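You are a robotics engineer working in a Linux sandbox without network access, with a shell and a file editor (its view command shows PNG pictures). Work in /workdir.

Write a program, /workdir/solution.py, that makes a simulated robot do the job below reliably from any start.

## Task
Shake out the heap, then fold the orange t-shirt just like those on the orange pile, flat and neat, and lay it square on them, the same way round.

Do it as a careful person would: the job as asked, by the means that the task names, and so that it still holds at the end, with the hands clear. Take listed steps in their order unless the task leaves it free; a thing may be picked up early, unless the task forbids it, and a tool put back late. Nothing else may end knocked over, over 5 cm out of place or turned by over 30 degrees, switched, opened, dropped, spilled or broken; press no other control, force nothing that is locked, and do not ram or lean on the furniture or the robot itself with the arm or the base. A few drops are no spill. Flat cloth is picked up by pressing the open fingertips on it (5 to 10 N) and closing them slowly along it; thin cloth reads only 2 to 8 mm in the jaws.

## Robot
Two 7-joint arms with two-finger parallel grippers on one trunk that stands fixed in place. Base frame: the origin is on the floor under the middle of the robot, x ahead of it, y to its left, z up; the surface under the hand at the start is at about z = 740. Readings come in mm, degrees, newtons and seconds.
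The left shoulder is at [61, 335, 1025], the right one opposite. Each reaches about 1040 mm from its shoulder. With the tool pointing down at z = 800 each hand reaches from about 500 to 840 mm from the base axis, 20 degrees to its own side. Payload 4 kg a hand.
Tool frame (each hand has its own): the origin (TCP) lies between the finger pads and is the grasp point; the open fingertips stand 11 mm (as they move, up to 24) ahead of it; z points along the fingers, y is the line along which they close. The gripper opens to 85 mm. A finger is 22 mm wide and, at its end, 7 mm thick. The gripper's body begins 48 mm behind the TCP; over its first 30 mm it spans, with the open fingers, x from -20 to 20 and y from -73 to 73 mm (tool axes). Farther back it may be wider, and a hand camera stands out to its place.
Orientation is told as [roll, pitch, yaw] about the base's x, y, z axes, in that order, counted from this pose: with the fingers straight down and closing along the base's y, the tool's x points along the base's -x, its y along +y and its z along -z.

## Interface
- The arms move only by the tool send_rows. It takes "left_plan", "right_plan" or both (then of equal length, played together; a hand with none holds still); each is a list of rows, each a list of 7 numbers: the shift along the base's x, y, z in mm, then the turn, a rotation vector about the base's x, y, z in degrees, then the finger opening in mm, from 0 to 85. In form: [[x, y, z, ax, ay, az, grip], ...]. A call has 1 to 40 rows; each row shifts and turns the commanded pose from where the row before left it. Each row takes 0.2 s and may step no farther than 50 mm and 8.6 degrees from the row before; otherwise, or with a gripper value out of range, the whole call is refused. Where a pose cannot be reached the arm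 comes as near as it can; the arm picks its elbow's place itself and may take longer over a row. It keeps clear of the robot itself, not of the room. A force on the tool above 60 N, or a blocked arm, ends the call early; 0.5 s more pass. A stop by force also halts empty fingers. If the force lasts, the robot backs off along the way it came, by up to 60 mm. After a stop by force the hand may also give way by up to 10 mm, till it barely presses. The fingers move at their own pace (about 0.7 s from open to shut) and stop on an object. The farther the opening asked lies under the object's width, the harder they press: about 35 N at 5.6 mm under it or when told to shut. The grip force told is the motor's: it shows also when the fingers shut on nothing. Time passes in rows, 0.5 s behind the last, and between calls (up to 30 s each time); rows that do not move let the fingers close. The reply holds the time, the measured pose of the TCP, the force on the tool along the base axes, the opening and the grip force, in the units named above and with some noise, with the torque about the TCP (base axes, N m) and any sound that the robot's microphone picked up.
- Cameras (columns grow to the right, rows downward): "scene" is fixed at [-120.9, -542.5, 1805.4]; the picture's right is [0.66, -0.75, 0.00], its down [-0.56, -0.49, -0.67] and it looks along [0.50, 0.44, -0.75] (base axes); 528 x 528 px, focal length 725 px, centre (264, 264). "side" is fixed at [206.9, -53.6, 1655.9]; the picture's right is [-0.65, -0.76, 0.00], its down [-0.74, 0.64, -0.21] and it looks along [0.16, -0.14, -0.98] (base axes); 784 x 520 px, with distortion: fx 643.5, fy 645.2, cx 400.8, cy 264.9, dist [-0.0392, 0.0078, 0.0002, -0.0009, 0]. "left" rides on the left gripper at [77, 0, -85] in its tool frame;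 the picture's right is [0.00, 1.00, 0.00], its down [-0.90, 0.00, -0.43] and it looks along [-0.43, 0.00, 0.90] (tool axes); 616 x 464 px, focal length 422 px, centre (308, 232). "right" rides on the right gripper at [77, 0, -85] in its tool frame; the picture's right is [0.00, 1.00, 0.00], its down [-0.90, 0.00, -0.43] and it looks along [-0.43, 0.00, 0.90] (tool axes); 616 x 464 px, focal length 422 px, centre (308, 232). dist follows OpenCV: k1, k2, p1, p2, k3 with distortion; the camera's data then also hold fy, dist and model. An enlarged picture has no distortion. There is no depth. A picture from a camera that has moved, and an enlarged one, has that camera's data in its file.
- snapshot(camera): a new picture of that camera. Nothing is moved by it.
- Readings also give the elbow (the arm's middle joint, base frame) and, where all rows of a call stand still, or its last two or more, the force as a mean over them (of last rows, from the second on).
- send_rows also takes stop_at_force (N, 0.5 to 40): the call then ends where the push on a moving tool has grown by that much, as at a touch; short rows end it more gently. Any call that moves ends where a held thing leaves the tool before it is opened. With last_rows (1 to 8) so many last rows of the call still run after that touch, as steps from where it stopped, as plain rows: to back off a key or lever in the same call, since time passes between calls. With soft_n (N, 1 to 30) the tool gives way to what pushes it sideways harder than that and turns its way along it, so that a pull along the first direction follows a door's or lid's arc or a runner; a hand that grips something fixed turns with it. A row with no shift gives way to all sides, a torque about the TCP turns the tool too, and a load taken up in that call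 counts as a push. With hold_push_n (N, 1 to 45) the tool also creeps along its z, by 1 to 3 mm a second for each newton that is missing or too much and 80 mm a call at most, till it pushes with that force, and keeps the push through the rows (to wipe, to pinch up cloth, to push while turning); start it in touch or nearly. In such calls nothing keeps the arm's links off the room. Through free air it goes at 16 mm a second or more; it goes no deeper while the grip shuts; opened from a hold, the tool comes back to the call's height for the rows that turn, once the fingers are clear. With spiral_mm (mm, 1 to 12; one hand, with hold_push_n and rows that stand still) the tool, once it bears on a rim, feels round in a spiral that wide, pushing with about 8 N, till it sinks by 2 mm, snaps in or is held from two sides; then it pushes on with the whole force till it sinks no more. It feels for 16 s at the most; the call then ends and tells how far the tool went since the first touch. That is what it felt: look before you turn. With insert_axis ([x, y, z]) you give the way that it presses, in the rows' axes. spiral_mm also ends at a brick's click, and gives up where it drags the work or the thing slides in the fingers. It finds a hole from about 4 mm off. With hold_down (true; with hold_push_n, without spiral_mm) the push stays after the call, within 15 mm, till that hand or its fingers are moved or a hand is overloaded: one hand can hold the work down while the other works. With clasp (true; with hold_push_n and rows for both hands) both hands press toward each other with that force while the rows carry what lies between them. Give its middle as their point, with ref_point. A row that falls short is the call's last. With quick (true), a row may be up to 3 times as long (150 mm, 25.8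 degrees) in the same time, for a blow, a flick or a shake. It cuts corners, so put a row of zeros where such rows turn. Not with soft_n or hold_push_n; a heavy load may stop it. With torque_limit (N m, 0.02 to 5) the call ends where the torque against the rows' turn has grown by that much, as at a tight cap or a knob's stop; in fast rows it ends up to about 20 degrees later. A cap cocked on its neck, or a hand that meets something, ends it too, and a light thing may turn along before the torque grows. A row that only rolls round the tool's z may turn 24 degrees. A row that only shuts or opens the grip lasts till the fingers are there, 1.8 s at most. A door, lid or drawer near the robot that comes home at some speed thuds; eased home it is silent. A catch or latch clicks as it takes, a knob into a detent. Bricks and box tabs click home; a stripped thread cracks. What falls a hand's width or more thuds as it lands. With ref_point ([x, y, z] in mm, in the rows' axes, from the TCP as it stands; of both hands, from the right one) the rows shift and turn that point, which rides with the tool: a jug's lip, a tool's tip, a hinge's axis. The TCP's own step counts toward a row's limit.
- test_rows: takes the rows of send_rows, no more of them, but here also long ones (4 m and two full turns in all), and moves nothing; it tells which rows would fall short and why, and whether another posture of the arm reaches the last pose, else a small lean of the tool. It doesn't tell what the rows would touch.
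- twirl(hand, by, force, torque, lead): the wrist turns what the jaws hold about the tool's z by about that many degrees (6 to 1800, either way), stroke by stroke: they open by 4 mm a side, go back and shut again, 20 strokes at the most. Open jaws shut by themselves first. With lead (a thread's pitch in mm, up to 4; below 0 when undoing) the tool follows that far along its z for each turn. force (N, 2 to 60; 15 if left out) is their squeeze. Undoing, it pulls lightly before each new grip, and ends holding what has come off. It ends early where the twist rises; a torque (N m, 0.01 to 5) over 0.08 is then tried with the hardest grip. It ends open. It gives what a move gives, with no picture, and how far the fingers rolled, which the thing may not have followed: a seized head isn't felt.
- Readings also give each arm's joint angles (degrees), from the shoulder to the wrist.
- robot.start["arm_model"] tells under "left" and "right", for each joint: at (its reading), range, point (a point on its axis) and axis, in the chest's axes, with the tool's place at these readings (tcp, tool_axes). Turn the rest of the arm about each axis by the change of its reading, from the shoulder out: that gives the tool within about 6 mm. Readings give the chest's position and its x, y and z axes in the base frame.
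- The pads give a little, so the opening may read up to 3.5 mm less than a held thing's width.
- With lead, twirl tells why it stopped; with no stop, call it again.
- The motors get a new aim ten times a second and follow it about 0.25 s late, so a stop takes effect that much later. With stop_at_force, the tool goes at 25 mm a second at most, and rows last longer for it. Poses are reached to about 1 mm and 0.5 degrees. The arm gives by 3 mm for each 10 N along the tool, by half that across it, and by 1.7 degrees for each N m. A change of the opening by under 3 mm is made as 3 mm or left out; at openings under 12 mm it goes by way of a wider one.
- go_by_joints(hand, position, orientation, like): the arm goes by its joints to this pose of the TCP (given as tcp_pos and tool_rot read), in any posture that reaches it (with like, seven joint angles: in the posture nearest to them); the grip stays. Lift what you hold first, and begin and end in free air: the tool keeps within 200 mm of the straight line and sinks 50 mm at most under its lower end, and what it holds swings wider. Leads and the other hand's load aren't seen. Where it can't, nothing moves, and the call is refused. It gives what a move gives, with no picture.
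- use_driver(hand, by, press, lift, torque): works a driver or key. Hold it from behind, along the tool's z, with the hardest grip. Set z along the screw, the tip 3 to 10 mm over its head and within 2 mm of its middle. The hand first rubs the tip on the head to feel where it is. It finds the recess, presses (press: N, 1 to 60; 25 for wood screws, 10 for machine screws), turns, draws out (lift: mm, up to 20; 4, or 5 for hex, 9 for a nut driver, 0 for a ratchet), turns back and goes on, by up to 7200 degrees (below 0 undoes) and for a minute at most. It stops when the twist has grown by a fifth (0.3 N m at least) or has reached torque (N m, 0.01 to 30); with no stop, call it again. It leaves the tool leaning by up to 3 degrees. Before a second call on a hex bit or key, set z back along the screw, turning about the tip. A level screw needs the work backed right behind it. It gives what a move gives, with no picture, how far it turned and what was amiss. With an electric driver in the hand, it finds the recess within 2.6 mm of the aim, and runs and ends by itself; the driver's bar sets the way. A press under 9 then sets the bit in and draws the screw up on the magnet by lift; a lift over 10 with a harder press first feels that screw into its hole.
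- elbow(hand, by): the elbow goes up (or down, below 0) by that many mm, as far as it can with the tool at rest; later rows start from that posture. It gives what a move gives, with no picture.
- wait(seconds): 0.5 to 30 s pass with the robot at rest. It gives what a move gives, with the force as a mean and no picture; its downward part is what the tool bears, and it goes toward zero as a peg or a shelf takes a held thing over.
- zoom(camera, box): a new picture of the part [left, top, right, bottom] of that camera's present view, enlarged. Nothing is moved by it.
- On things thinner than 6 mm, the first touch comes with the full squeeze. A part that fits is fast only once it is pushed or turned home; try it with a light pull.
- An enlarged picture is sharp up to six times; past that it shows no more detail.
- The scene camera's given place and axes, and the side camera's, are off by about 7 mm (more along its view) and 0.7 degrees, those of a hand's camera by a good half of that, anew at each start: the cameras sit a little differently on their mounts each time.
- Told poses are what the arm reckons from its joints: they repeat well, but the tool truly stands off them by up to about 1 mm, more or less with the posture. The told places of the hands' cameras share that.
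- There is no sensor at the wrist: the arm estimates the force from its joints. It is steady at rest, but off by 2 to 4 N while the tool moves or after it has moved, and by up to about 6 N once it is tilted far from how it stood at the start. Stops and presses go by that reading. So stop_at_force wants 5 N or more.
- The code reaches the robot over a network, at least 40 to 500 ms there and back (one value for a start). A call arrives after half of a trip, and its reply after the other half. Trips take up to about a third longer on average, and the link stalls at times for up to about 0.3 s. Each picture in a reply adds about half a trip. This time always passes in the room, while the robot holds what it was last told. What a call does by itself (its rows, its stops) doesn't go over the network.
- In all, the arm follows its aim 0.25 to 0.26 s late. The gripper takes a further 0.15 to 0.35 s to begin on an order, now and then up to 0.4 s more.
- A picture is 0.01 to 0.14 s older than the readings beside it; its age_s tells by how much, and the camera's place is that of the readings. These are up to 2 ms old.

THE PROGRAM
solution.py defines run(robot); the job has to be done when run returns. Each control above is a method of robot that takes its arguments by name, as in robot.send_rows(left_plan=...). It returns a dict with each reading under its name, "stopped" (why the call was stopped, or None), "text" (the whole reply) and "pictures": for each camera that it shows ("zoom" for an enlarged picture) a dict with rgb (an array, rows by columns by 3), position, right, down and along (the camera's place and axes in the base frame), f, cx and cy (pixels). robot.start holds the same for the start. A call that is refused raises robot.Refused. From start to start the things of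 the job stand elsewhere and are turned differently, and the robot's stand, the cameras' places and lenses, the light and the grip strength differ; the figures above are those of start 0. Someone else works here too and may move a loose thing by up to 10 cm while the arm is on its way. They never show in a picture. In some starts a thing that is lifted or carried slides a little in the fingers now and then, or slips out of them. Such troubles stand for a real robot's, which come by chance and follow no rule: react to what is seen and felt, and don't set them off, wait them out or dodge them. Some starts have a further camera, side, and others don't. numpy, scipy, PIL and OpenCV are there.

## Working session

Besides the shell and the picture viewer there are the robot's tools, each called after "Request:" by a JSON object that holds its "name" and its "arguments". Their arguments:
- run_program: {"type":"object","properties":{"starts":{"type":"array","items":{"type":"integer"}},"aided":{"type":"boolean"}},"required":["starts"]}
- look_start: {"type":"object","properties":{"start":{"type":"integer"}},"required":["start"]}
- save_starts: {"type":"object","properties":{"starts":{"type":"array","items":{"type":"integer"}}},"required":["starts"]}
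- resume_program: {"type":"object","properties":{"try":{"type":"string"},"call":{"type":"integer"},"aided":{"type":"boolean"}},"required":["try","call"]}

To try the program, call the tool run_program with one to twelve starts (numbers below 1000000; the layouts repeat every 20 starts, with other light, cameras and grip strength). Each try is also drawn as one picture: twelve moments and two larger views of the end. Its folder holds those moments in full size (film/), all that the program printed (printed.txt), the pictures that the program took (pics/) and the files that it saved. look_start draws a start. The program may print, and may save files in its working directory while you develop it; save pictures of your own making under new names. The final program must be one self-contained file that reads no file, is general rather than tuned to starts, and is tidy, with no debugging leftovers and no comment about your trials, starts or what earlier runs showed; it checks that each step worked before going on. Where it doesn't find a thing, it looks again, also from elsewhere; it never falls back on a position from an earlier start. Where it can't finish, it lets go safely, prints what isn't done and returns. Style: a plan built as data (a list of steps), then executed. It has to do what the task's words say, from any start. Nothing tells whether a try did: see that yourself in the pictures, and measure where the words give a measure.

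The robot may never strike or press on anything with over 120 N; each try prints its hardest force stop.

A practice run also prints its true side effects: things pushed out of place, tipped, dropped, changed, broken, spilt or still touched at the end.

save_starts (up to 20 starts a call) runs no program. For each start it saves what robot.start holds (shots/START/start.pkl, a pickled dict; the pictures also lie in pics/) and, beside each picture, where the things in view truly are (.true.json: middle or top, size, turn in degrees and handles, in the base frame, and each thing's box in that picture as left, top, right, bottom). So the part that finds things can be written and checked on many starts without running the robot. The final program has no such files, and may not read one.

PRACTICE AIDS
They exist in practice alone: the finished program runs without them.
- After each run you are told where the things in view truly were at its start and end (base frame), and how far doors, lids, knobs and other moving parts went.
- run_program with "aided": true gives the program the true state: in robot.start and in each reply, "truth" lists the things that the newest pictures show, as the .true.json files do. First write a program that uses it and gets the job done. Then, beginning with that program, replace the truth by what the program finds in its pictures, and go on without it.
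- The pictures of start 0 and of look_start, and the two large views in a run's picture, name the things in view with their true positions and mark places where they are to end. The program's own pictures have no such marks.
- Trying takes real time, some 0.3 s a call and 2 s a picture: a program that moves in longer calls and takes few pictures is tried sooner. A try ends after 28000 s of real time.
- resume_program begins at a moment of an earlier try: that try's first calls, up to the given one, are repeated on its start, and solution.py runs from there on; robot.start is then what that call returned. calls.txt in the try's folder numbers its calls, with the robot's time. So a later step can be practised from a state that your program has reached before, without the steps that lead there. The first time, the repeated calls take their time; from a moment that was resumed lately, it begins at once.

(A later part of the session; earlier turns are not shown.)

```bash
cd /workdir && wc -l dev/src/*.py && cat dev/x.py && cat dev/src/e_job.py
```

```text
   60 dev/src/a_head.py
  105 dev/src/b_vision.py
  186 dev/src/c_pattern.py
  241 dev/src/d_arms.py
  589 dev/src/e_job.py
 1181 total
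STATES={431.8:(286.0,([490.579,215.2175],[0.00621783,-0.99998067]),([383.5,-469.3],[0.99619,0.08716]),{'left':[-1.58,-0.108],'right':[-1.594,-1.555]}),
 'b':(244.0,([479.332,173.948],[0.03007548,-0.99954763]),([472.157,-493.276],[0.96296402,0.26962992]),{'left':[3.214,-0.02],'right':[-2.63,0.416]}),
 'c':(196.0,([494.603,122.008],[-0.01076787,-0.99994202]),([374.365,-554.496],[0.99109823,0.1331326]),{'left':[2.61,1.87],'right':[-2.92,-1.12]}),
 'd':(196.0,([478.044,123.692],[0.04241209,-0.9991002]),([423.842,-546.247],[0.93632916,0.35112348]),{'left':[-6.83,2.49],'right':[-2.36,-2.76]})}
def restore(R,key):
    yl,fr,pl,err=STATES[key]; J=Job(R); J.table_left=yl; J.frame=Frame(*map(np.array,fr)); F=Frame(*map(np.array,pl))
    ring=np.array([F.world(a*104,b*115)-MAP_CORNER for a,b in((1,1),(1,-1),(-1,-1),(-1,1))])[:,None,::-1].astype(np.int32)
    J.pile=Pile(F,np.array([208.,231.]),Patch(ring,np.zeros(MAP_X.shape,bool))); J.arms.sight_error={h:np.array(e) for h,e in err.items()}
    Job.find_pile=lambda s:None
    return J
def peek(J,name,point,half=110):
    p=J.arms.robot.start['pictures']['scene'] if 'scene' in J.arms.robot.start.get('pictures',{}) else J.arms.robot.snapshot(camera='scene')['pictures']['scene']
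    o=np.array(point)-p['position']; c=o@p['right']/(o@p['along'])*p['f']+p['cx']; r=o@p['down']/(o@p['along'])*p['f']+p['cy']
    c=np.clip(c,half,528-half); r=np.clip(r,half,528-half)
    z=J.arms.robot.zoom(camera='scene',box=[int(c-half),int(r-half),int(c+half),int(r+half)])['pictures']['zoom']; cv2.imwrite(name+'.png',z['rgb'][:,:,::-1])
STATES['s102']=(200.0, ([0, 0], [0, -1]), ([376.0, -552.0], [0.9902680687415704, 0.13917310096006544]), {'left': [0.5729068329208005, 6.129271338015364], 'right': [-0.13173946382278198, 2.3323198315443956]})
STATES['s111']=(292.0, ([0, 0], [0, -1]), ([498.0, -453.0], [0.9702957262759965, 0.24192189559966773]), {'left': [1.0498571414604747, 2.7224922500808724], 'right': [1.62308893719927, 1.0471085556642377]})
def side_views(J):
    A=J.arms; F=J.pile.frame
    for k,(hand,d,yaw) in enumerate((('left',(0,1),90),)):
        # camera low at the left side, looking toward -y
        ax=Rotation.from_euler('x',-45,degrees=True).as_matrix()@orientation(0,0,270)
        pos=np.r_[F.origin+[0,300],880]
        A.travel([{hand:Spot(pos[:2]+[0,60],950,200)}],within=np.inf)
        A.move([{hand:(pos,ax)}])
        p=A.robot.snapshot(camera=hand)['pictures'][hand]; cv2.imwrite(f'side{_S["n"]}.png',p['rgb'][:,:,::-1])
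    A.go_home(['left'])
def resume(R,yl,stage):
    J=Job(R); J.table_left=yl; J.arms.go_home(); J.find_pile(); J.look(TABLE_Z+8)
    if stage=='strip':
        F,size=box_of(J.shirt); ax=F.axis if size[1]>size[0] else left_of(F.axis); ax=ax*-np.sign(ax[1])
        J.frame=Frame(F.origin-ax*max(size)/2,ax)
    if stage=='package':
        J.look(TABLE_Z+15); F,size=box_of(J.shirt); ax=F.axis if abs(F.axis[1])>.7 else left_of(F.axis)
        J.frame=Frame(F.origin,ax*np.sign(ax[1])); J.square_frame(-90,70)
    return J
def probe(A,tag):
    A.robot.snapshot(camera='scene'); t=_S['truth']; l,r=A.spot('left'),A.spot('right')
    ax=left_of(unit(r.point-l.point)); F=Frame((l.point+r.point)/2,ax)
    P=np.array(t['own_corners']+[t['neck'],t['centre']]); u,v=F.local(P[:,:2]); z=P[:,2]-(l.z+r.z)/2
    L=np.hypot(v,z)
    log('PROBE',tag,f"hem u{np.round(u[:2])} L{np.round(L[:2])} cuff u{np.round(u[2:4])} L{np.round(L[2:4])} neck u{u[4]:.0f} L{L[4]:.0f} scissor {u[4]-u[:2].mean():.0f} w {A.opening('left')} {A.opening('right')}",*[np.round(A.now[h+k]).astype(int) for h in HANDS for k in('_tool_rot','_force')])
_tr=Arms.travel
def _travel(s,way,*a,**k):
    import sys
    if sys._getframe(1).f_code.co_name!='stack': return _tr(s,way,*a,**k)
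    if not _S.get('probed'): probe(s,'pinched'); _S['probed']=1
    _tr(s,way,*a,**k); probe(s,'after  ')
Arms.travel=_travel
def _run(R):
    J=restore(R,KEY); J.look(); print('flat',J.lies_flat())
    for side in(-1,1): J.fold_side(side); print('side',J.side_is_straight(side))
    S=Profile(J.shirt,J.frame); log('PROBE strip',[(v,round(S.side(1,v)),round(S.side(-1,v))) for v in (20,130,235,300,360,420)])
    J.fold_in_half(); print('neat',J.is_neat()); J.stack(); print('on pile',J.lies_on_pile())
KEY="s102"; SLEEVE_DROP=0
log('VARIANT','''KEY="s102"; SLEEVE_DROP=0''')

# ---------------------------------------------------------------- the job

X, Y = np.eye(2)
PILE_SIZE = np.array([208.0, 232.0])        # width and length of the folded shirts
FOLDED_SIZE = np.array([203.0, 236.0])      # and of this one before it is carried
HEM_FOLD = 94.0                             # from the middle line to each side fold, at the hem
SLEEVE_FOLD = {-1: 81.0, 1: 91.0}           # and at the far and the near sleeve; these spread when it is carried
SLEEVE_DROP = 28.0
PRINT_TO_COLLAR = 123.0                     # from the upper edge of the print
PRINT_TO_FOLD = 117.0
PILE_TOP = TABLE_Z + 40
WORK_X = 495.0
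SHAKE_Z = 1260.0
LAID_TO_X = 705.0                           # where the held edge ends after a shake
SHOULDER_HOLD = 142.0                       # from the nape to the points that it is laid flat from
HOLD_APART = 160.0                          # between the hands on the folded shirt
SPLAY = 18.0                                # the slope of the shoulders
SHORT_OF_HEM = 13.0                         # where the hands end when they fold the shirt in half
SKEW = 3.0                                  # of that fold; the halves swing back by as much when they hang
# The hands' way over the table's edge: how far inside it, how high, and how far the far hand leans aside.
LAY_WAY = [(-45, 1190), (-45, 1105), (60, 1070), (250, 905, 22), (400, 830, 12), (470, 805), (468, 753), (490, 750)]
LIFT_WAY = [(10, 0.98, 0.12), (60, 0.8, 0.5), (200, 0.35, 0.95), (290, 0, 1.25)]
# Their way over the pile's edge: how far behind and above it, in shares of the length that hangs.
DRAW_WAY = [(-0.06, 0.86), (0.14, 0.83), (0.45, 0.64), (0.74, 0.32), (0.88, 0.1), (0.98, 0.04)]
# Where the stacked shirt is patted: u, v, the turn of the finger pair from the pile's axis, and its opening.
PATS = [(-82, 55, 0, 60), (82, 55, 0, 60), (82, -55, 0, 60), (-82, -55, 0, 60), (0, 88, 90, 85), (0, -80, 90, 85)]

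Pile = namedtuple("Pile", "frame size patch")


def box_of(patch):
    """Frame and size of the smallest rectangle round a patch; the axis is along one side."""
    centre, size, turn = cv2.minAreaRect(patch.hull.astype(np.float32))
    return Frame(np.array(centre), toward(turn + 90)), np.array(size)


def print_place(patch, frame):
    """The u of the print's middle, the v of its upper edge, and its turn, in a frame."""
    points = patch.printed[np.linalg.norm(patch.printed - np.median(patch.printed, axis=0), axis=1) < 100]
    u, v = frame.local(points)
    turn = cv2.minAreaRect(np.column_stack([u, v]).astype(np.float32))[2]
    return np.percentile(u, [1, 99]).mean(), np.percentile(v, 99), (turn + 45) % 90 - 45


def creased_area(view, patch, chest):
    """How much of the plain cloth round the print lies in narrow shadows; the frame starts at the print's top."""
    red = cv2.GaussianBlur(view[..., 0], (0, 0), 1.2)
    shadow = red < 0.9 * cv2.morphologyEx(red, cv2.MORPH_CLOSE, disc(15))
    plain = (patch.distance < -12) & ~morph(morph(cloth_in(view)[1], cv2.MORPH_CLOSE, 25), cv2.MORPH_DILATE, 15)
    u, v = chest.local(np.dstack([MAP_X, MAP_Y]))
    below_collar = np.hypot(u, v - PRINT_TO_COLLAR) > 96
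    return (shadow & plain & below_collar & (np.abs(u) < 80) & (v > -60) & (v < 80)).sum()


def pair_at(centre, turn, span, z, yaws):
    """Both hands a span apart; at turn 0 the left one is on the left."""
    return {h: Spot(np.asarray(centre) + SIDE[h] * toward(turn + 90) * span / 2, z, yaw + turn)
            for h, yaw in zip(HANDS, yaws)}


def hands_for(points):
    """Two points in the order left, right, and the turn of that pair; the arms do not cross."""
    def turn_of(pair):
        return wrap(heading(pair[0] - pair[1]) - 90)

    def reach(pair):
        return max(gap(p, shoulder_of(h)[:2]) for h, p in zip(HANDS, pair)) + 8 * max(abs(turn_of(pair)) - 90, 0)

    left, right = min((points, points[::-1]), key=reach)
    return left, right, turn_of((left, right))


def yaws_for(*turns):
    """Hand yaws, counted from the pair's turn, that keep the wrists in range through these turns."""
    def fitting(own):
        return 90 if min(own) > -50 else 270 if max(own) < 30 else HOME_YAW

    return fitting(turns), -fitting(np.negative(turns))


class Job:
    def __init__(self, robot):
        self.arms = Arms(robot)
        self.random = np.random.default_rng(1)
        self.table_left = None      # y of the table's free edge
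        self.pile = None
        self.shirt = None           # the shirt as last seen
        self.frame = None           # its frame while it is being folded
        self.missed = []            # holds that have failed since the shirt was last moved
        self.used = []              # where the last holds lie, and how often in a row each was used
        self.thin_spreads = 0       # how often in a row both hands have left it twisted
        self.lays = 0               # how often it has been laid out from its shoulders

    @property
    def middle(self):
        """The middle of the free part of the table."""
        return np.array([WORK_X, self.table_left - 300])

    # ------------------------------------------------------------ looking

    def cloth_seen(self, pictures, z):
        on_table = (MAP_Y < self.table_left + 6) & (MAP_X > 185) & (MAP_X < 848)
        masks = [cloth_in(top_view(p, z) * on_table[..., None]) for p in pictures]
        return np.any([m[0] for m in masks], axis=0), np.any([m[1] for m in masks], axis=0)

    def find_table(self):
        for y in (-20, 180):
            pictures = self.arms.look_down("left", np.array([WORK_X, y]))
            view = top_view(pictures[0], TABLE_Z)[(MAP_X[:, 0] > 420) & (MAP_X[:, 0] < 800)]
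            green = (view[..., 1] > 1.12 * view[..., 0] + 2).mean(axis=0) > 0.35
            seen = (view.max(axis=2) > 0).mean(axis=0) > 0.9
            if green.any() and MAP_Y[0, green].max() < MAP_Y[0, seen].max() - 20:
                self.table_left = float(MAP_Y[0, green].max())
                return self.arms.go_home(["left"])
        raise Setback("the table's edge is not in view")

    def pile_in(self, pictures):
        for patch in patches(*self.cloth_seen(pictures, PILE_TOP - 8)):
            frame, size = box_of(patch)
            if np.abs(np.sort(size) - PILE_SIZE).max() > 30 or patch.area < 0.85 * size.prod():
                continue
            if len(patch.printed) < 500:
                continue
            to_collar = frame.origin - patch.printed.mean(axis=0)
            quarter = round(wrap(heading(to_collar) - heading(frame.axis)) / 90)
            axis = toward(heading(frame.axis) + 90 * quarter)
            return Pile(Frame(frame.origin, axis), size[::-1] if quarter % 2 else size, patch)
        return None

    def find_pile(self):
        """Find the pile from high up, then measure it from straight above."""
        places = [np.array([x, self.table_left - inside]) for x, inside in ((450, 740), (560, 640), (380, 820))]
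        if self.pile:
            places.insert(0, self.pile.frame.origin)
        for place in places:
            rough = self.pile_in(self.arms.look_down("right", place))
            if rough and gap(rough.frame.origin, place) > 25:
                rough = self.pile_in(self.arms.look_down("right", rough.frame.origin)) or rough
            if rough:
                self.pile = rough
                break
        self.arms.go_home(["right"])
        if not rough:
            raise Setback("the pile is not in view")

    def look(self, z=TABLE_Z + 6):
        """Find the shirt on the free part of the table."""
        for shift in (40, -120):
            pictures = self.arms.look_down("left", self.middle + [0, shift])
            cloth, printed = self.cloth_seen(pictures, z)
            found = patches(cloth & (self.pile.patch.distance > 28), printed, 8000)
            if found:
                self.shirt = found[0]
                self.arms.grip["left"] = 85.0
                self.arms.travel([{"left": Spot(self.middle + [-60, 250], 1020, 130)}], within=np.inf)
                return self.shirt
        self.arms.go_home(["left"])
        raise Setback("the shirt is not in view")

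    def calibrate(self, hand, point, z):
        """Find a camera's error from two views of the same cloth, with the hand turned between them."""
        centres = []
        for yaw in (SIDE[hand] * 90, 180):
            found = patches(*self.cloth_seen(self.arms.look_down(hand, point, yaw), z))
            centres += sorted((p.centre for p in found), key=lambda centre: gap(centre, point))[:1]
        self.arms.go_home([hand])
        if len(centres) < 2 or gap(*centres) > 28:
            raise Setback("two views of the same cloth do not agree")
        self.arms.sight_error[hand] += np.linalg.solve(np.eye(2) - turning(SIDE[hand] * 90 - 180),
                                                       centres[1] - centres[0])

    def survey(self):
        for hand in HANDS:
            self.arms.unwind(hand)
        self.find_table()
        self.find_pile()
        self.calibrate("right", self.pile.frame.origin, PILE_TOP)
        self.look(TABLE_Z + 25)
        self.calibrate("left", np.minimum(self.shirt.centre, [440, np.inf]), TABLE_Z + 25)

    def fetch(self):
        """Take the shirt off the pile, by a part that lies beside it or else by its top."""
        pile = self.pile
        cloth, printed = self.cloth_seen(self.arms.look_down("right", pile.frame.origin), TABLE_Z + 20)
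        beside = patches(cloth & (pile.patch.distance > 35), printed, 3000)
        if beside:
            point, floor = beside[0].points[np.argmin(beside[0].distance[beside[0].mask])], TABLE_Z
        else:
            point, floor = pile.frame.world(*self.random.uniform(-55, 55, 2)), PILE_TOP
        self.arms.go_home()
        self.arms.pinch({"right": Pinch(point, -HOME_YAW)}, 44, floor=floor)
        self.used = [(end, 1) for end in self.trail("right")]
        self.arms.go_home()

    def find_shirt(self):
        """See the shirt on the free part of the table; fetch it there if it lies on the pile."""
        try:
            if self.pile.patch.outside(*self.look(TABLE_Z + 20).outline.T).min() > 32:
                return
        except Setback:
            pass
        self.fetch()
        self.look(TABLE_Z + 20)

    # ------------------------------------------------------------ shaking out

    def trail(self, hand):
        """Shake the shirt from one hand and lay it out in a line, its lowest point first."""
        yaw = SIDE[hand] * HOME_YAW
< truncated lines 274-371 >
...oints just inside the shoulders, the way to the collar, and whether the print faces up."""
        shirt = self.shirt
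        place = Lie(shirt).place
        ends = [place(side * SHOULDER[0], SHOULDER[1]) for side in (1, -1)]
        up = left_of(unit(ends[0] - ends[1]))
        up *= np.sign(up @ (place(0, 450) - place(0, 400)))
        yoke = Profile(shirt, Frame((ends[0] + ends[1]) / 2, up))
        middle = yoke.collar()
        nape = yoke.frame.world(middle, yoke.end(1, middle))
        off = np.abs(np.linalg.norm(shirt.outline - nape, axis=1) - SHOULDER_HOLD) + np.maximum(-60 - yoke.v, 0)
        edges = [shirt.outline[np.argmin(off + 999 * (side * (yoke.u - middle) < 0))] for side in (1, -1)]
        chest = np.linalg.norm(shirt.printed - place(*CHEST), axis=1) < 85
        return [p + 18 * shirt.inward(p, 25) for p in edges], up, chest.sum() > 40

    def lay_flat(self):
        """Hang the shirt from its shoulders, and draw it over the table's edge, front down."""
        holds, up, print_up = self.shoulder_holds()
        left, right, turn = hands_for(holds)
        front = -up if print_up else up
        end_turn = -90 if front @ toward(turn) > 0 else 90
        yaws, span = yaws_for(turn, 0, end_turn), max(gap(left, right), 275)
        self.arms.pinch({"left": Pinch(left, yaws[0] + turn), "right": Pinch(right, yaws[1] + turn)}, 30)
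        self.used, self.lays = [], self.lays + 1

        def at(inside, z, aside=0, x=WORK_X, turn=end_turn):
            pair = pair_at([x, self.table_left - inside], turn, span, z, yaws)
            return {**pair, "right": pair["right"]._replace(aside=aside * (turn > 0))}

        halfway = pair_at((left + right) / 4 + self.middle / 2, turn / 2, span, 950, yaws)
        self.arms.travel([self.arms.raised(HANDS, 70), halfway,
                          at(240, 1100, x=450, turn=0), at(220, SHAKE_Z, x=430, turn=0)])
        self.arms.shake(HANDS, X)
        self.arms.travel([at(110, 1220, x=430, turn=end_turn * 0.6), at(20, 1215, x=450)]
                         + [at(*stage) for stage in LAY_WAY], 48)
        self.arms.check_hold(HANDS)
        self.arms.let_go(HANDS, 28)
        self.arms.go_home()
        self.look()

    def lies_flat(self):
        self.frame, error = flat_frame(self.shirt)
        shape = Profile(self.shirt, self.frame)
        if error > 7.5:
            return "it does not lie spread"
        if len(self.shirt.printed) > 200:
            return "the print faces up"
        if abs(wrap(heading(self.frame.axis) + 90)) > 20:
            return "it lies askew"
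        hem = [shape.end(-1, u) for u in range(-110, 111, 22)]
        top = [shape.end(1, side * 52, 12) for side in (1, -1)]
        if not (np.ptp(hem) < 22 and min(top) - np.median(hem) > 452):
            return "the hem or the collar is turned under"
        if min(shape.side(1, v) + shape.side(-1, v) for v in range(20, 400, 20)) < 320:
            return "a side is turned under"
        for side in (1, -1):
            if max(shape.side(side, v) for v in range(270, 400, 10)) < 195:
                return "a sleeve is hidden"

    # ------------------------------------------------------------ folding

    def fold_over(self, pinches, goals, onward, arch, width=32.0, aside=0.0):
        """Pinch, carry in an arch to the goals, and brush the edge down, onward."""
        self.arms.pinch(pinches, width, aside=aside)

        def on_arch(hand, angle):
            pinch, goal = pinches[hand], goals[hand]
            done, rise = angle / np.pi, arch * gap(goal.point, pinch.point) * np.sin(angle)
            return Spot(pinch.point + (goal.point - pinch.point) * (1 - np.cos(angle)) / 2,
                        np.interp(done, [0, 1], [TABLE_Z + 4, goal.z]) + rise,
                        np.interp(done, [0, 1], [pinch.yaw, goal.yaw]), aside * np.sin(angle) * (hand == "right"))

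        self.arms.travel([{h: on_arch(h, angle) for h in HANDS} for angle in np.linspace(0, np.pi, 7)[1:]], 25)
        self.arms.check_hold(HANDS)
        self.arms.let_go(HANDS, 28, 32 * onward)
        self.arms.go_home()

    def fold_side(self, side):
        """Fold one side with its sleeve onto the back."""
        frame, shape = self.frame, Profile(self.shirt, self.frame)
        outward = -left_of(frame.axis) * side
        hem_v = shape.end(-1, side * 125) + 25
        hem_u = shape.side(side, hem_v) - 24
        edge, inward = shape.along_outline(frame.world(side * SHOULDER[0], SHOULDER[1]), 120, side)
        on_sleeve = edge + 22 * inward
        sleeve_u, sleeve_v = np.abs(frame.local(on_sleeve))
        slack = max(240 - sleeve_u, 0) / 4
        pinches = {"left": Pinch(frame.world(side * hem_u, hem_v), yaw_closing_along("left", outward), outward),
                   "right": Pinch(on_sleeve, yaw_closing_along("right", outward), outward)}
        goals = {"left": Spot(frame.world(side * (2 * HEM_FOLD - hem_u), hem_v),
                              TABLE_Z + 16, pinches["left"].yaw),
                 "right": Spot(frame.world(side * (2 * SLEEVE_FOLD[side] - sleeve_u - slack), sleeve_v - SLEEVE_DROP),
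                               TABLE_Z + (18 if side < 0 else 27), pinches["right"].yaw)}
        self.fold_over(pinches, goals, -outward, 0.3)
        self.look(TABLE_Z + 8)

    def side_is_straight(self, side):
        shape = Profile(self.shirt, self.frame)
        reach = np.array([shape.side(side, v) for v in range(25, 430, 15)])
        if reach.max() > HEM_FOLD + 18 or reach.min() < SLEEVE_FOLD[side] - 20:
            return "the fold is not straight"

    def square_frame(self, first, last):
        """Set the frame midway between the two long edges, as they run from v = first to last."""
        shape = Profile(self.shirt, self.frame)
        along = np.arange(first, last, 10.0)
        slope, offset = np.polyfit(along, [(shape.side(1, v) - shape.side(-1, v)) / 2 for v in along], 1)
        origin = self.frame.world(offset, 0)
        self.frame = Frame(origin, unit(self.frame.world(offset + slope, 1) - origin))
        return Profile(self.shirt, self.frame)

    def collar_pinches(self, inset):
        """Pinches on the two shoulders of the folded shirt, square to their slope; the left hand takes the nearer."""
        shape, pinches = Profile(self.shirt, self.frame), {}
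        for hand in HANDS:
            side = SIDE[hand] * np.sign(self.frame.axis[1])
            u, outward = -side * HOLD_APART / 2, toward(heading(self.frame.axis) + side * SPLAY)
            pinches[hand] = Pinch(self.frame.world(u, shape.end(1, u) - inset),
                                  yaw_closing_along(hand, outward, 180), outward)
        return pinches

    def fold_in_half(self):
        """Fold the collar's end over onto the hem."""
        shape = self.square_frame(30, 420)
        hem = np.mean([shape.end(-1, u) for u in range(-80, 81, 10)])
        pinches = self.collar_pinches(32)
        held_at = np.mean([self.frame.local(pinch.point)[1] for pinch in pinches.values()])
        crease = Frame(self.frame.world(0, (hem + SHORT_OF_HEM + held_at) / 2), turning(-SKEW) @ self.frame.axis)
        goals = {}
        for hand, pinch in pinches.items():
            u, v = crease.local(pinch.point)
            goals[hand] = Spot(crease.world(u, -v), TABLE_Z + 30, pinch.yaw + 2 * (SIDE[hand] * SPLAY - SKEW))
        self.fold_over(pinches, goals, -self.frame.axis, 0.27, 42, 18)
        self.look(TABLE_Z + 15)
        self.frame = Frame(self.shirt.centre, -self.frame.axis)
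        self.square_frame(-90, 70)

    def is_neat(self):
        shape = Profile(self.shirt, self.frame)
        size = np.array([np.ptp(shape.u), np.ptp(shape.v)])
        if np.abs(size - FOLDED_SIZE).max() > 18 or self.shirt.area < 0.86 * size.prod():
            return "the folded shirt measures %.0f by %.0f" % tuple(size)
        if len(self.shirt.printed) < 1500:
            return "the print does not show"
        middle, top, turn = print_place(self.shirt, self.frame)
        if abs(middle - 7) > 16 or abs(turn + SKEW) > 6:
            return "the upper half lies askew"
        if abs(top - shape.v.min() - PRINT_TO_FOLD) > 11:
            return "the fold is not in the middle"

    # ------------------------------------------------------------ stacking

    def stack(self):
        """Carry the shirt by its fold, and draw it over the pile's far edge onto the pile."""
        self.find_pile()
        shape, pile, turn = Profile(self.shirt, self.frame), self.pile.frame, heading(self.frame.axis)
        across = {h: -SIDE[h] * HOLD_APART / 2 for h in HANDS}
        folds = {h: shape.end(-1, across[h]) for h in HANDS}
        pinches = {h: Pinch(self.frame.world(across[h], folds[h] + 28),
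                            yaw_closing_along(h, self.frame.axis, 180), -self.frame.axis) for h in HANDS}
        self.arms.pinch(pinches, 45, 8, aside=12)
        collar = max(shape.v.max(), print_place(self.shirt, self.frame)[1] + PRINT_TO_COLLAR)
        hang = {h: collar - folds[h] - 28 for h in HANDS}

        def held(place, facing, floor, out, up, aside=(0, 0)):
            """The hands, these shares of the shirt's length behind and above a place."""
            frame = Frame(place, toward(facing))
            return {h: Spot(frame.world(across[h], -out * hang[h]), floor + 14 + up * hang[h],
                            pinches[h].yaw + facing - turn, lean) for h, lean in zip(HANDS, aside)}

        facing, half = heading(pile.axis), (collar - np.mean(list(folds.values()))) / 2
        end = pile.world(0, half - 6)
        self.arms.travel([held(self.frame.world(0, collar - drawn), turn, TABLE_Z, out, up, (0, 10))
                          for drawn, out, up in LIFT_WAY], 32)
        self.arms.travel([held(self.middle - [0, 50], facing, PILE_TOP, 0, 1.15),
                          held(end, facing, PILE_TOP, -0.06, 1.1)], 32)
        self.arms.travel([held(end, facing, PILE_TOP, out, up, (15 * out, 0)) for out, up in DRAW_WAY], 22)
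        self.arms.check_hold(HANDS)
        self.arms.let_go(HANDS, 45, -18 * pile.axis)
        self.arms.go_home()

    def pat(self):
        """Press down the folds that have sprung up while the shirt hung."""
        pile = self.pile.frame
        for u, v, turn, width in PATS:
            yaw = yaw_closing_along("right", toward(heading(pile.axis) + turn), 135)
            self.arms.grip["right"] = float(width)
            self.arms.travel([self.arms.raised(["right"], 60), {"right": Spot(pile.world(u, v), PILE_TOP + 60, yaw)}])
            self.arms.sink(["right"], 68)
        self.arms.go_home(["right"])

    def lies_on_pile(self, slack=8):
        """The print tells where the shirt lies on the pile; the outline, whether anything sticks out."""
        pile = self.pile.frame
        pictures = self.arms.look_down("right", pile.origin)
        self.arms.go_home(["right"])
        found = patches(*self.cloth_seen(pictures, PILE_TOP + 18))
        if not found or found[0].area < 0.94 * self.pile.patch.area:
            return "the pile has not grown"
        if len(found[0].printed) < 0.7 * len(self.shirt.printed):
            return "the print does not show"
        shape = Profile(found[0], pile)
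        middle, top, turn = print_place(found[0], pile)
        if max(abs(middle), abs(top - (PRINT_TO_FOLD - PRINT_TO_COLLAR) / 2), 2 * abs(turn)) > 15 + slack:
            return "it does not lie square on the pile"
        if max(np.abs(shape.u).max() - 121, np.abs(shape.v).max() - 135, np.ptp(shape.u) - 234,
               shape.v.max() - top - PRINT_TO_COLLAR - 17) > slack:
            return "it sticks out"
        chest = Frame(pile.world(0, top), pile.axis)
        if not slack and creased_area(top_view(pictures[0], PILE_TOP + 18), found[0], chest) > 130:
            return "it is creased"

    def is_finished(self):
        return self.lies_on_pile(slack=0)

    # ------------------------------------------------------------ after a setback

    def put_down(self):
        """Lay whatever is held on the free part of the table, and take the hands away."""
        arms = self.arms
        holding = [h for h in HANDS if arms.holds(h)]
        if len(holding) == 2:
            low = {h: arms.spot(h)._replace(z=float(np.clip(arms.spot(h).z - 60, 900, 1100))) for h in HANDS}
            shift = self.middle - (low["left"].point + low["right"].point) / 2
            arms.travel([low] + [{h: Spot(spot.point + shift, z, spot.yaw) for h, spot in low.items()}
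                                 for z in (1000, TABLE_Z + 60)], 30, np.inf)
            arms.let_go(HANDS, 50)
        elif holding:
            hand, other = holding[0], HANDS[holding[0] == "left"]
            arms.grip[other] = 85.0
            arms.travel([arms.raised(HANDS, 50),
                         {hand: Spot(self.middle, 1150, SIDE[hand] * HOME_YAW), other: arms.home_spot(other)}],
                        within=np.inf)
            self.trail(hand)
        arms.go_home()

    def recover(self):
        for _ in range(3):
            try:
                self.put_down()
                return
            except (Setback, self.arms.robot.Refused) as trouble:
                print("  while recovering:", trouble)


# ---------------------------------------------------------------- the plan

# A check tells what is amiss, or nothing. A step that fails its check goes back to its fallback;
# one that breaks off goes back to finding the shirt. Each may fail only so often.
Step = namedtuple("Step", "name action check fallback tries args", defaults=((),))

PLAN = [
    Step("survey", Job.survey, None, "survey", 4),
    Step("find the shirt", Job.find_shirt, None, "find the shirt", 10),
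    Step("shake out", Job.shake_out, Job.shoulders_show, "shake out", 70),
    Step("lay flat", Job.lay_flat, Job.lies_flat, "shake out", 24),
    Step("fold far side", Job.fold_side, Job.side_is_straight, "shake out", 8, (-1,)),
    Step("fold near side", Job.fold_side, Job.side_is_straight, "shake out", 8, (1,)),
    Step("fold in half", Job.fold_in_half, Job.is_neat, "shake out", 8),
    Step("stack", Job.stack, Job.lies_on_pile, "find the shirt", 6),
    Step("pat flat", Job.pat, Job.is_finished, "find the shirt", 6),
]


def run(robot):
    job = Job(robot)
    names = [step.name for step in PLAN]
    failures = Counter()
    index = 0
    while index < len(PLAN):
        step = PLAN[index]
        try:
            step.action(job, *step.args)
            amiss, back = step.check and step.check(job, *step.args), names.index(step.fallback)
        except (Setback, robot.Refused, ValueError, IndexError) as trouble:
            amiss, back = str(trouble), min(index, names.index("find the shirt"))
            job.recover()
        print(f"{step.name}: {amiss or 'done'}")
        failures[step.name] += bool(amiss)
        if failures[step.name] >= step.tries:
            print("Not done:", ", ".join(names[index:]))
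            return
        index = back if amiss else index + 1
```

```bash
cd /workdir && sed -n 200,305p dev/src/e_job.py
```

```text
                return
        except Setback:
            pass
        self.fetch()
        self.look(TABLE_Z + 20)

    # ------------------------------------------------------------ shaking out

    def trail(self, hand):
        """Shake the shirt from one hand and lay it out in a line, its lowest point first."""
        yaw = SIDE[hand] * HOME_YAW
        start = self.middle + [-165, -SIDE[hand] * 205]
        end = self.middle + [200, SIDE[hand] * 180]
        over = self.middle - [60, 0]
        self.arms.travel([self.arms.raised([hand], 70), {hand: Spot(over, 1150, yaw)}, {hand: Spot(over, 1360, yaw)}])
        self.arms.shake([hand], X)
        self.arms.travel([{hand: Spot(start, 1350, yaw)}, {hand: Spot(end, TABLE_Z + 25, yaw)}])
        self.arms.let_go([hand], 50)
        return [end]

    def hang_from(self, corner):
        near_left = gap(corner, shoulder_of("left")[:2]) < 790
        hand = "left" if near_left else "right"
        if hand == "right":
            self.arms.go_home(["left"])
        inward = self.shirt.inward(corner)
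        self.arms.pinch({hand: Pinch(corner + 20 * inward, yaw_closing_along(hand, left_of(inward)))}, 40)
        return self.trail(hand)

    def spread_from(self, corners, turn):
        """Shake the shirt out between both hands and draw it over the table, away from the robot."""
        left, right = (c + 22 * self.shirt.inward(c) for c in corners)
        yaws, span = yaws_for(turn, 0), 0.94 * gap(left, right)
        self.arms.pinch({"left": Pinch(left, yaws[0] + turn), "right": Pinch(right, yaws[1] + turn)}, 40)

        def at(x, z):
            return pair_at([x, self.middle[1] - 10], 0, span, z, yaws)

        halfway = pair_at((left + right) / 4 + self.middle / 2, turn / 2, span, 950, yaws)
        self.arms.travel([self.arms.raised(HANDS, 70), halfway, at(450, 1100), at(430, SHAKE_Z)])
        self.arms.shake(HANDS, X, 1)
        span = 0.965 * self.arms.pull_taut(570)
        self.arms.travel([at(430, SHAKE_Z)])
        self.arms.shake(HANDS, X)
        hang = np.interp(span, [400, 490], [430, 310])
        self.arms.travel([at(x, TABLE_Z + 20 + hang * share) for x, share in
                          ((300, 1.12), (290, 1), (400, 0.84), (520, 0.56), (640, 0.18), (LAID_TO_X, 0))])
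        self.arms.check_hold(HANDS)
        self.arms.let_go(HANDS, 45)
        return [spot.point for spot in at(LAID_TO_X, TABLE_Z).values()]

    def worth(self, corner):
        """Sharp corners that are easy to reach and have not just failed make good holds."""
        x, y = corner
        awkward = max(x - 755, 250 - x, y - self.table_left + 15, 0)
        failed = sum(gap(corner, point) < 50 for point in self.missed)
        return -500 * self.shirt.bluntness(corner) - 4 * awkward - 200 * failed + self.random.normal(0, 10)

    def uses(self, corner):
        return max((count for point, count in self.used if gap(corner, point) < 70), default=0)

    def next_holds(self):
        """Opposite corners where the pattern shows them; else what hung lowest, with a corner far from it."""
        shirt, lie = self.shirt, Lie(self.shirt)
        corners = shirt.corners(14)
        pairs = [(-70 * (self.uses(a) ** 2 + self.uses(b) ** 2), a, b)
                 for i, a in enumerate(corners) for b in corners[:i]]
        for side in (1, -1):
            diagonal = [(side * HEM_CORNER[0], HEM_CORNER[1]), (-side * CUFF_TOP[0], CUFF_TOP[1])]
            if lie.error < 10.5 and all(lie.is_bare(*p) for p in diagonal):
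                a, b = (shirt.nearest_edge(lie.place(*p)) for p in diagonal)
                pairs.append((60 - 300 * min(self.uses(a), self.uses(b)), a, b))
        # Of a shirt laid out lengthwise, one diagonal keeps the yoke's upper face up; the other turns it over.
        keep_face = (len(shirt.printed) < 200) == (self.lays % 4 != 3)

        def merit(pair):
            bonus, a, b = pair
            if len(self.used) == 2:
                bonus += 1.2 * (LAID_TO_X - min(a[0], b[0]))
            if self.lays and not self.used:
                turn = hands_for([a, b])[2]
                bonus += 100 * ((turn > 0) == keep_face) - 4 * abs(abs(turn) - 51)
            return bonus + gap(a, b) + self.worth(a) + self.worth(b) - 300 * (gap(a, b) < 290)

        return max(pairs, key=merit)[1:]

    def shake_out(self):
        """Lift and shake the shirt by the best holds that show."""
        *holds, turn = hands_for(self.next_holds())
        after_spread = len(self.used) == 2
        self.thin_spreads = self.thin_spreads + 1 if after_spread and self.shirt.area < 80000 else 0
        one_handed = gap(*holds) < 290 or self.thin_spreads > 2
        if one_handed:
            holds = [max(holds, key=lambda p: self.worth(p) + (-p[0] if after_spread else gap(p, self.shirt.centre)))]
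        counts = [self.uses(p) + 1 for p in holds]
        self.missed += holds
        ends = self.hang_from(holds[0]) if one_handed else self.spread_from(holds, turn)
        self.used, self.missed = list(zip(ends, counts)), []
        self.arms.go_home()
        self.look()

    def shoulders_show(self):
        if not Lie(self.shirt).shoulders_free():
            return "the shoulders do not lie free yet"

    # ------------------------------------------------------------ laying flat
```

```bash
cd /workdir && cat dev/src/a_head.py dev/src/d_arms.py
```

```text
"""Shake out a heaped t-shirt, fold it like those on the pile, and lay it on them.

Lengths are in mm and angles in degrees, in the robot's base frame.
"""
from collections import Counter, namedtuple

import cv2
import numpy as np
from scipy.spatial.transform import Rotation

TABLE_Z = 740.0
HANDS = ("left", "right")
SIDE = {"left": 1, "right": -1}


class Setback(Exception):
    """A step did not work; the plan goes on from that step's fallback."""


# ---------------------------------------------------------------- geometry

def unit(v):
    v = np.asarray(v, float)
    return v / max(np.linalg.norm(v), 1e-9)


def heading(v):
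    return float(np.degrees(np.arctan2(v[1], v[0])))


def toward(angle):
    return np.array([np.cos(np.radians(angle)), np.sin(np.radians(angle))])


def left_of(v):
    return np.array([-v[1], v[0]])


def turning(angle):
    return np.column_stack([toward(angle), toward(angle + 90)])


def wrap(angle):
    return (angle + 180) % 360 - 180


def gap(a, b):
    return float(np.linalg.norm(np.asarray(a, float) - b))


class Frame(namedtuple("Frame", "origin axis")):
    """A place on the table: u counts to the right of the axis, v along it."""

    def world(self, u, v):
        return self.origin - left_of(self.axis) * u + self.axis * v

    def local(self, points):
        offset = np.asarray(points, float) - self.origin
        return -offset @ left_of(self.axis), offset @ self.axis


# ---------------------------------------------------------------- the arms

DOWN = np.diag([-1.0, 1.0, -1.0])
TIP = 22.0                  # shut fingertips stand this far ahead of the TCP
WRIST_TO_TIP, UPPER_ARM, FOREARM = 332.0, 421.0, 314.0
WALL_X, SHELF_X, SHELF_Z = 850.0, 575.0, 1415.0
HAND_BULK = [(120, 105, 70), (230, 60, 45), (332, 70, 65)]      # behind the tips: distance, width, height
HOME_YAW = 110.0
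HOME_JOINTS = [-25, 15, 0, 100, 0, 65, 100]
LOOK_Z = {"left": 1270.0, "right": 1100.0}      # the left hand watches the shirt, the right one the pile

# Where fingertips are to be, how the hand is turned about the vertical,
# and how far it leans aside to make room for the other arm.
Spot = namedtuple("Spot", "point z yaw aside", defaults=(0.0,))
# A pinch ends at point. With a sweep direction, one finger stands still there
# and the other comes in from that side; without, both close in evenly.
Pinch = namedtuple("Pinch", "point yaw sweep", defaults=(np.zeros(2),))


def orientation(roll, pitch, yaw):
    return Rotation.from_euler("xyz", [roll, pitch, yaw], degrees=True).as_matrix() @ DOWN


def shoulder_of(hand):
    return np.array([60.0, SIDE[hand] * 335.0, 1025.0])


def lean_for(hand, tip):
    """The least outward lean that suits reach and wrist, and keeps off the wall and its shelf."""
    offset = tip - shoulder_of(hand)
    radius = np.hypot(*offset[:2])
    lean = np.radians(np.arange(-30.0, 86.0))
    out = radius - WRIST_TO_TIP * np.sin(lean)
    up = offset[2] + WRIST_TO_TIP * np.cos(lean)
    span = np.hypot(out, up)
    at_wrist = np.clip((span ** 2 + FOREARM ** 2 - UPPER_ARM ** 2) / (2 * span * FOREARM), -1, 1)
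    bend = np.degrees(np.arctan2(up, out) - np.arccos(at_wrist) - lean) + 90
    trouble = np.maximum(span - 712, 0) + np.maximum(260 - span, 0) + 5 * np.maximum(bend - 108, 0)
    for behind, width, height in HAND_BULK:
        front = tip[0] - behind * np.sin(lean) * offset[0] / radius + width
        top = tip[2] + behind * np.cos(lean) + height
        bracket = SHELF_Z - 0.58 * np.maximum(front - SHELF_X - 50, 0)
        trouble += np.maximum(np.maximum(np.minimum(front - SHELF_X + 15, top - bracket + 15), front - WALL_X + 5), 0)
    return lean[np.argmin(trouble + 1e-3 * np.abs(lean))]


def pose_for(hand, spot):
    """TCP and tool axes that put the fingertips at a spot."""
    tip = np.array([*spot.point, spot.z], float)
    outward = unit([*(tip - shoulder_of(hand))[:2], 0])
    tilt = (Rotation.from_rotvec(np.cross(outward, [0, 0, 1]) * lean_for(hand, tip))
            * Rotation.from_rotvec(-SIDE[hand] * outward * spot.aside, degrees=True))
    axes = tilt.as_matrix() @ orientation(0, 0, spot.yaw)
    return tip - TIP * axes[:, 2], axes


def yaw_closing_along(hand, direction, liked=HOME_YAW + 10):
    """Of the two yaws that close the fingers along a direction, the one nearer to the liked one."""
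    yaw = heading(direction) - 90
    return yaw + 180 * round((SIDE[hand] * liked - yaw) / 180)


class Arms:
    def __init__(self, robot):
        self.robot = robot
        self.now = robot.start
        self.grip = {h: 85.0 if self.opening(h) > 20 else 0.0 for h in HANDS}
        self.sight_error = {h: np.zeros(2) for h in HANDS}      # how far each camera misplaces what lies below it

    def position(self, hand):
        return np.array(self.now[hand + "_tcp_pos"], float)

    def axes(self, hand):
        return orientation(*self.now[hand + "_tool_rot"])

    def opening(self, hand):
        return self.now[hand + "_grip_width"]

    def holds(self, hand):
        return self.grip[hand] == 0 and self.opening(hand) > 0.8

    def spot(self, hand):
        axes = self.axes(hand)
        tip = self.position(hand) + TIP * axes[:, 2]
        x, y, z, w = Rotation.from_matrix(axes @ DOWN).as_quat()
        yaw = SIDE[hand] * 150 + wrap(np.degrees(2 * np.arctan2(z, w)) - SIDE[hand] * 150)
        return Spot(tip[:2], tip[2], yaw)

    def send(self, plans, may_stop=False, **options):
        self.now = self.robot.send_rows(**{h + "_plan": rows for h, rows in plans.items()}, **options)
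        if self.now["stopped"] and not may_stop:
            raise Setback(self.now["stopped"].split(";")[0])

    def move(self, poses, step=45.0, **options):
        """Go through a list of {hand: (TCP, axes)}; the hands keep pace with each other."""
        at = {h: (self.position(h), self.axes(h)) for h in poses[0]}
        plans = {h: [] for h in at}
        for goal in poses:
            legs = {h: np.r_[goal[h][0] - at[h][0],
                             Rotation.from_matrix(goal[h][1] @ at[h][1].T).as_rotvec(degrees=True)] for h in at}
            count = int(np.ceil(max(max(np.linalg.norm(d[:3]) / step, np.linalg.norm(d[3:]) / 8, 0.1)
                                    for d in legs.values())))
            for h, leg in legs.items():
                plans[h] += [[*map(float, leg / count), self.grip[h]]] * count
            at = goal
        for first in range(0, len(next(iter(plans.values()))), 40):
            self.send({h: rows[first:first + 40] for h, rows in plans.items()}, **options)
        return max(gap(self.position(h), at[h][0]) for h in at)

    def travel(self, way, step=45.0, within=25.0):
        """Take the fingertips through a list of {hand: Spot}, leaning as the arms need."""
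        at = {h: self.spot(h) for h in way[0]}
        poses = []
        for goal in way:
            legs = {h: (np.r_[at[h].point, at[h][1:]], np.r_[goal[h].point, goal[h][1:]]) for h in at}
            count = int(np.ceil(max(max(gap(a[:3], b[:3]) / (2.95 * step), abs(a[3] - b[3]) / 31, 0.1)
                                    for a, b in legs.values())))
            for share in np.arange(1, count + 1) / count:
                between = {h: a + (b - a) * share for h, (a, b) in legs.items()}
                poses.append({h: pose_for(h, Spot(p[:2], *p[2:])) for h, p in between.items()})
            at = goal
        if self.move(poses, step) > within:
            raise Setback("a hand fell short of its aim")

    def raised(self, hands, by):
        return {h: self.spot(h)._replace(z=self.spot(h).z + by) for h in hands}

    def set_grip(self, hands, width):
        self.grip.update({h: float(width) for h in hands})
        self.send({h: [[0, 0, 0, 0, 0, 0, float(width)]] for h in hands})

    @staticmethod
    def home_spot(hand):
        return Spot(np.array([400.0, SIDE[hand] * 500.0]), 1000.0, SIDE[hand] * HOME_YAW)

    def unwind(self, hand):
        """Go home by the joints if the arm has drifted into an awkward posture."""
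        bends = np.array(self.now[hand + "_joint angles"]) - HOME_JOINTS
        position, axes = pose_for(hand, self.home_spot(hand))
        if np.abs(bends).max() < 45 and gap(self.position(hand), position) < 20:
            return
        turn = Rotation.from_matrix(axes @ DOWN).as_euler("xyz", degrees=True)
        try:
            self.now = self.robot.go_by_joints(hand=hand, position=position.tolist(),
                                               orientation=turn.tolist(), like=HOME_JOINTS)
        except self.robot.Refused:
            pass

    def go_home(self, hands=HANDS):
        self.grip.update({h: 85.0 for h in hands})
        above = {h: self.spot(h)._replace(z=max(self.spot(h).z, 900)) for h in hands}
        self.travel([above, {h: self.home_spot(h) for h in hands}], within=np.inf)
        for hand in hands:
            self.unwind(hand)

    def sink(self, hands, by):
        """Go straight down until the fingertips touch."""
        self.move([{h: (self.position(h) - [0, 0, by], self.axes(h)) for h in hands}], 5,
                  may_stop=True, stop_at_force=6)

    def close_on(self, pinches, width, push, floor, approach):
        """Come down by a list of (shift to the own side, height, lean), press, and shut the fingers along the cloth."""
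        self.grip.update({h: width for h in pinches})
        run_up = {h: p.sweep * (width / 2 - 2) for h, p in pinches.items()}
        self.travel([{h: Spot(p.point + run_up[h] + [0, SIDE[h] * shift], floor + height, p.yaw, aside)
                      for h, p in pinches.items()} for shift, height, aside in approach + [(0, 26, 0)]], within=8)
        self.sink(pinches, 37)
        plans = {}
        for hand in pinches:
            low_finger = round(abs(self.axes(hand)[2, 1]) * width / 2)
            follow = -np.r_[run_up[hand], low_finger] / 3
            plans[hand] = ([[0, 0, 0, 0, 0, 0, width]] * 7
                           + [[*map(float, follow), 0, 0, 0, width * left / 3] for left in (2, 1, 0)]
                           + [[0] * 7] * 3)
        self.grip.update({h: 0.0 for h in pinches})
        self.send(plans, may_stop=True, hold_push_n=push)
        if self.now["stopped"]:
            self.set_grip(pinches, 0)

    def pinch(self, pinches, width=32.0, push=7.0, floor=TABLE_Z, aside=0.0):
        """Pinch up cloth; a hand that gets none tries again, a little to either side."""
        self.close_on(pinches, width, push, floor, [(40, 150, aside), (16, 70, 0.4 * aside)])
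        for nudge in (7, -7):
            empty = {h: p._replace(point=p.point + nudge * toward(p.yaw + 90))
                     for h, p in pinches.items() if not self.holds(h)}
            if empty:
                self.set_grip(empty, 16)
                self.travel([self.raised(empty, 35)])
                self.close_on(empty, width, 10.0, floor, [(0, 50, 0)])
        if not all(self.holds(h) for h in pinches):
            self.let_go(pinches)
            raise Setback("the fingers shut on nothing")

    def let_go(self, hands, width=30.0, stroke=(0, 0)):
        """Open and draw back; with a level stroke, the fingers brush the pinched edge down as they open."""
        self.set_grip(hands, 16 if np.any(stroke) else width)
        self.grip.update({h: float(width) for h in hands})
        self.move([{h: (self.position(h) - back * self.axes(h)[:, 2] + [*stroke, lift], self.axes(h))
                    for h in hands} for back, lift in ((0, 4), (45, 10), (45, 80))], 15)

    def check_hold(self, hands):
        if not all(self.holds(h) for h in hands):
            raise Setback("the shirt slipped out of the fingers")

    def shake(self, hands, across, times=2):
        """Quick strokes up and down, then to and fro along a level direction."""
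        bob, sway = np.array([0, 0, 110.0]), np.r_[across, 0] * 70
        strokes = [-bob, bob] * times + [sway, -2 * sway, 2 * sway, -sway] + [0 * bob] * 3
        self.send({h: [[*map(float, s), 0, 0, 0, 0] for s in strokes] for h in hands}, quick=True)
        self.check_hold(hands)

    def span(self):
        return gap(self.spot("left").point, self.spot("right").point)

    def pull_taut(self, longest):
        """Part the hands step by step until the cloth between them begins to pull."""
        apart = unit(self.position("left") - self.position("right"))
        pulls = []
        while self.span() < longest:
            self.send({h: [[*map(float, apart * SIDE[h] * 6), 0, 0, 0, 0]] for h in HANDS})
            self.check_hold(HANDS)
            pulls.append(np.subtract(self.now["right_force"], self.now["left_force"]) @ apart / 2)
            slack = np.clip(np.median(pulls[:3]), -1.0, 0.8)
            if pulls[-1] > slack + 2.8 or (len(pulls) > 1 and np.mean(pulls[-2:]) > slack + 1.7):
                break
        return self.span()

    def look_down(self, hand, point, yaw=180):
        """Pictures from straight above a point, with the fingers open and shut so that they hide nothing."""
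        goal = np.r_[point + 34 * toward(yaw), LOOK_Z[hand]]
        self.grip[hand] = 85.0
        start = self.spot(hand)
        self.travel([{hand: Spot((start.point + goal[:2]) / 2, max(start.z, goal[2] - 120), SIDE[hand] * 150)}],
                    within=np.inf)
        self.move([{hand: (goal, orientation(0, 25, yaw))}])
        pictures = [self.robot.snapshot(camera=hand)["pictures"][hand]]
        self.set_grip([hand], 0)
        pictures.append(self.robot.snapshot(camera=hand)["pictures"][hand])
        error = np.r_[turning(yaw - 180) @ self.sight_error[hand], 0]
        return [{**p, "position": p["position"] - error} for p in pictures]
```

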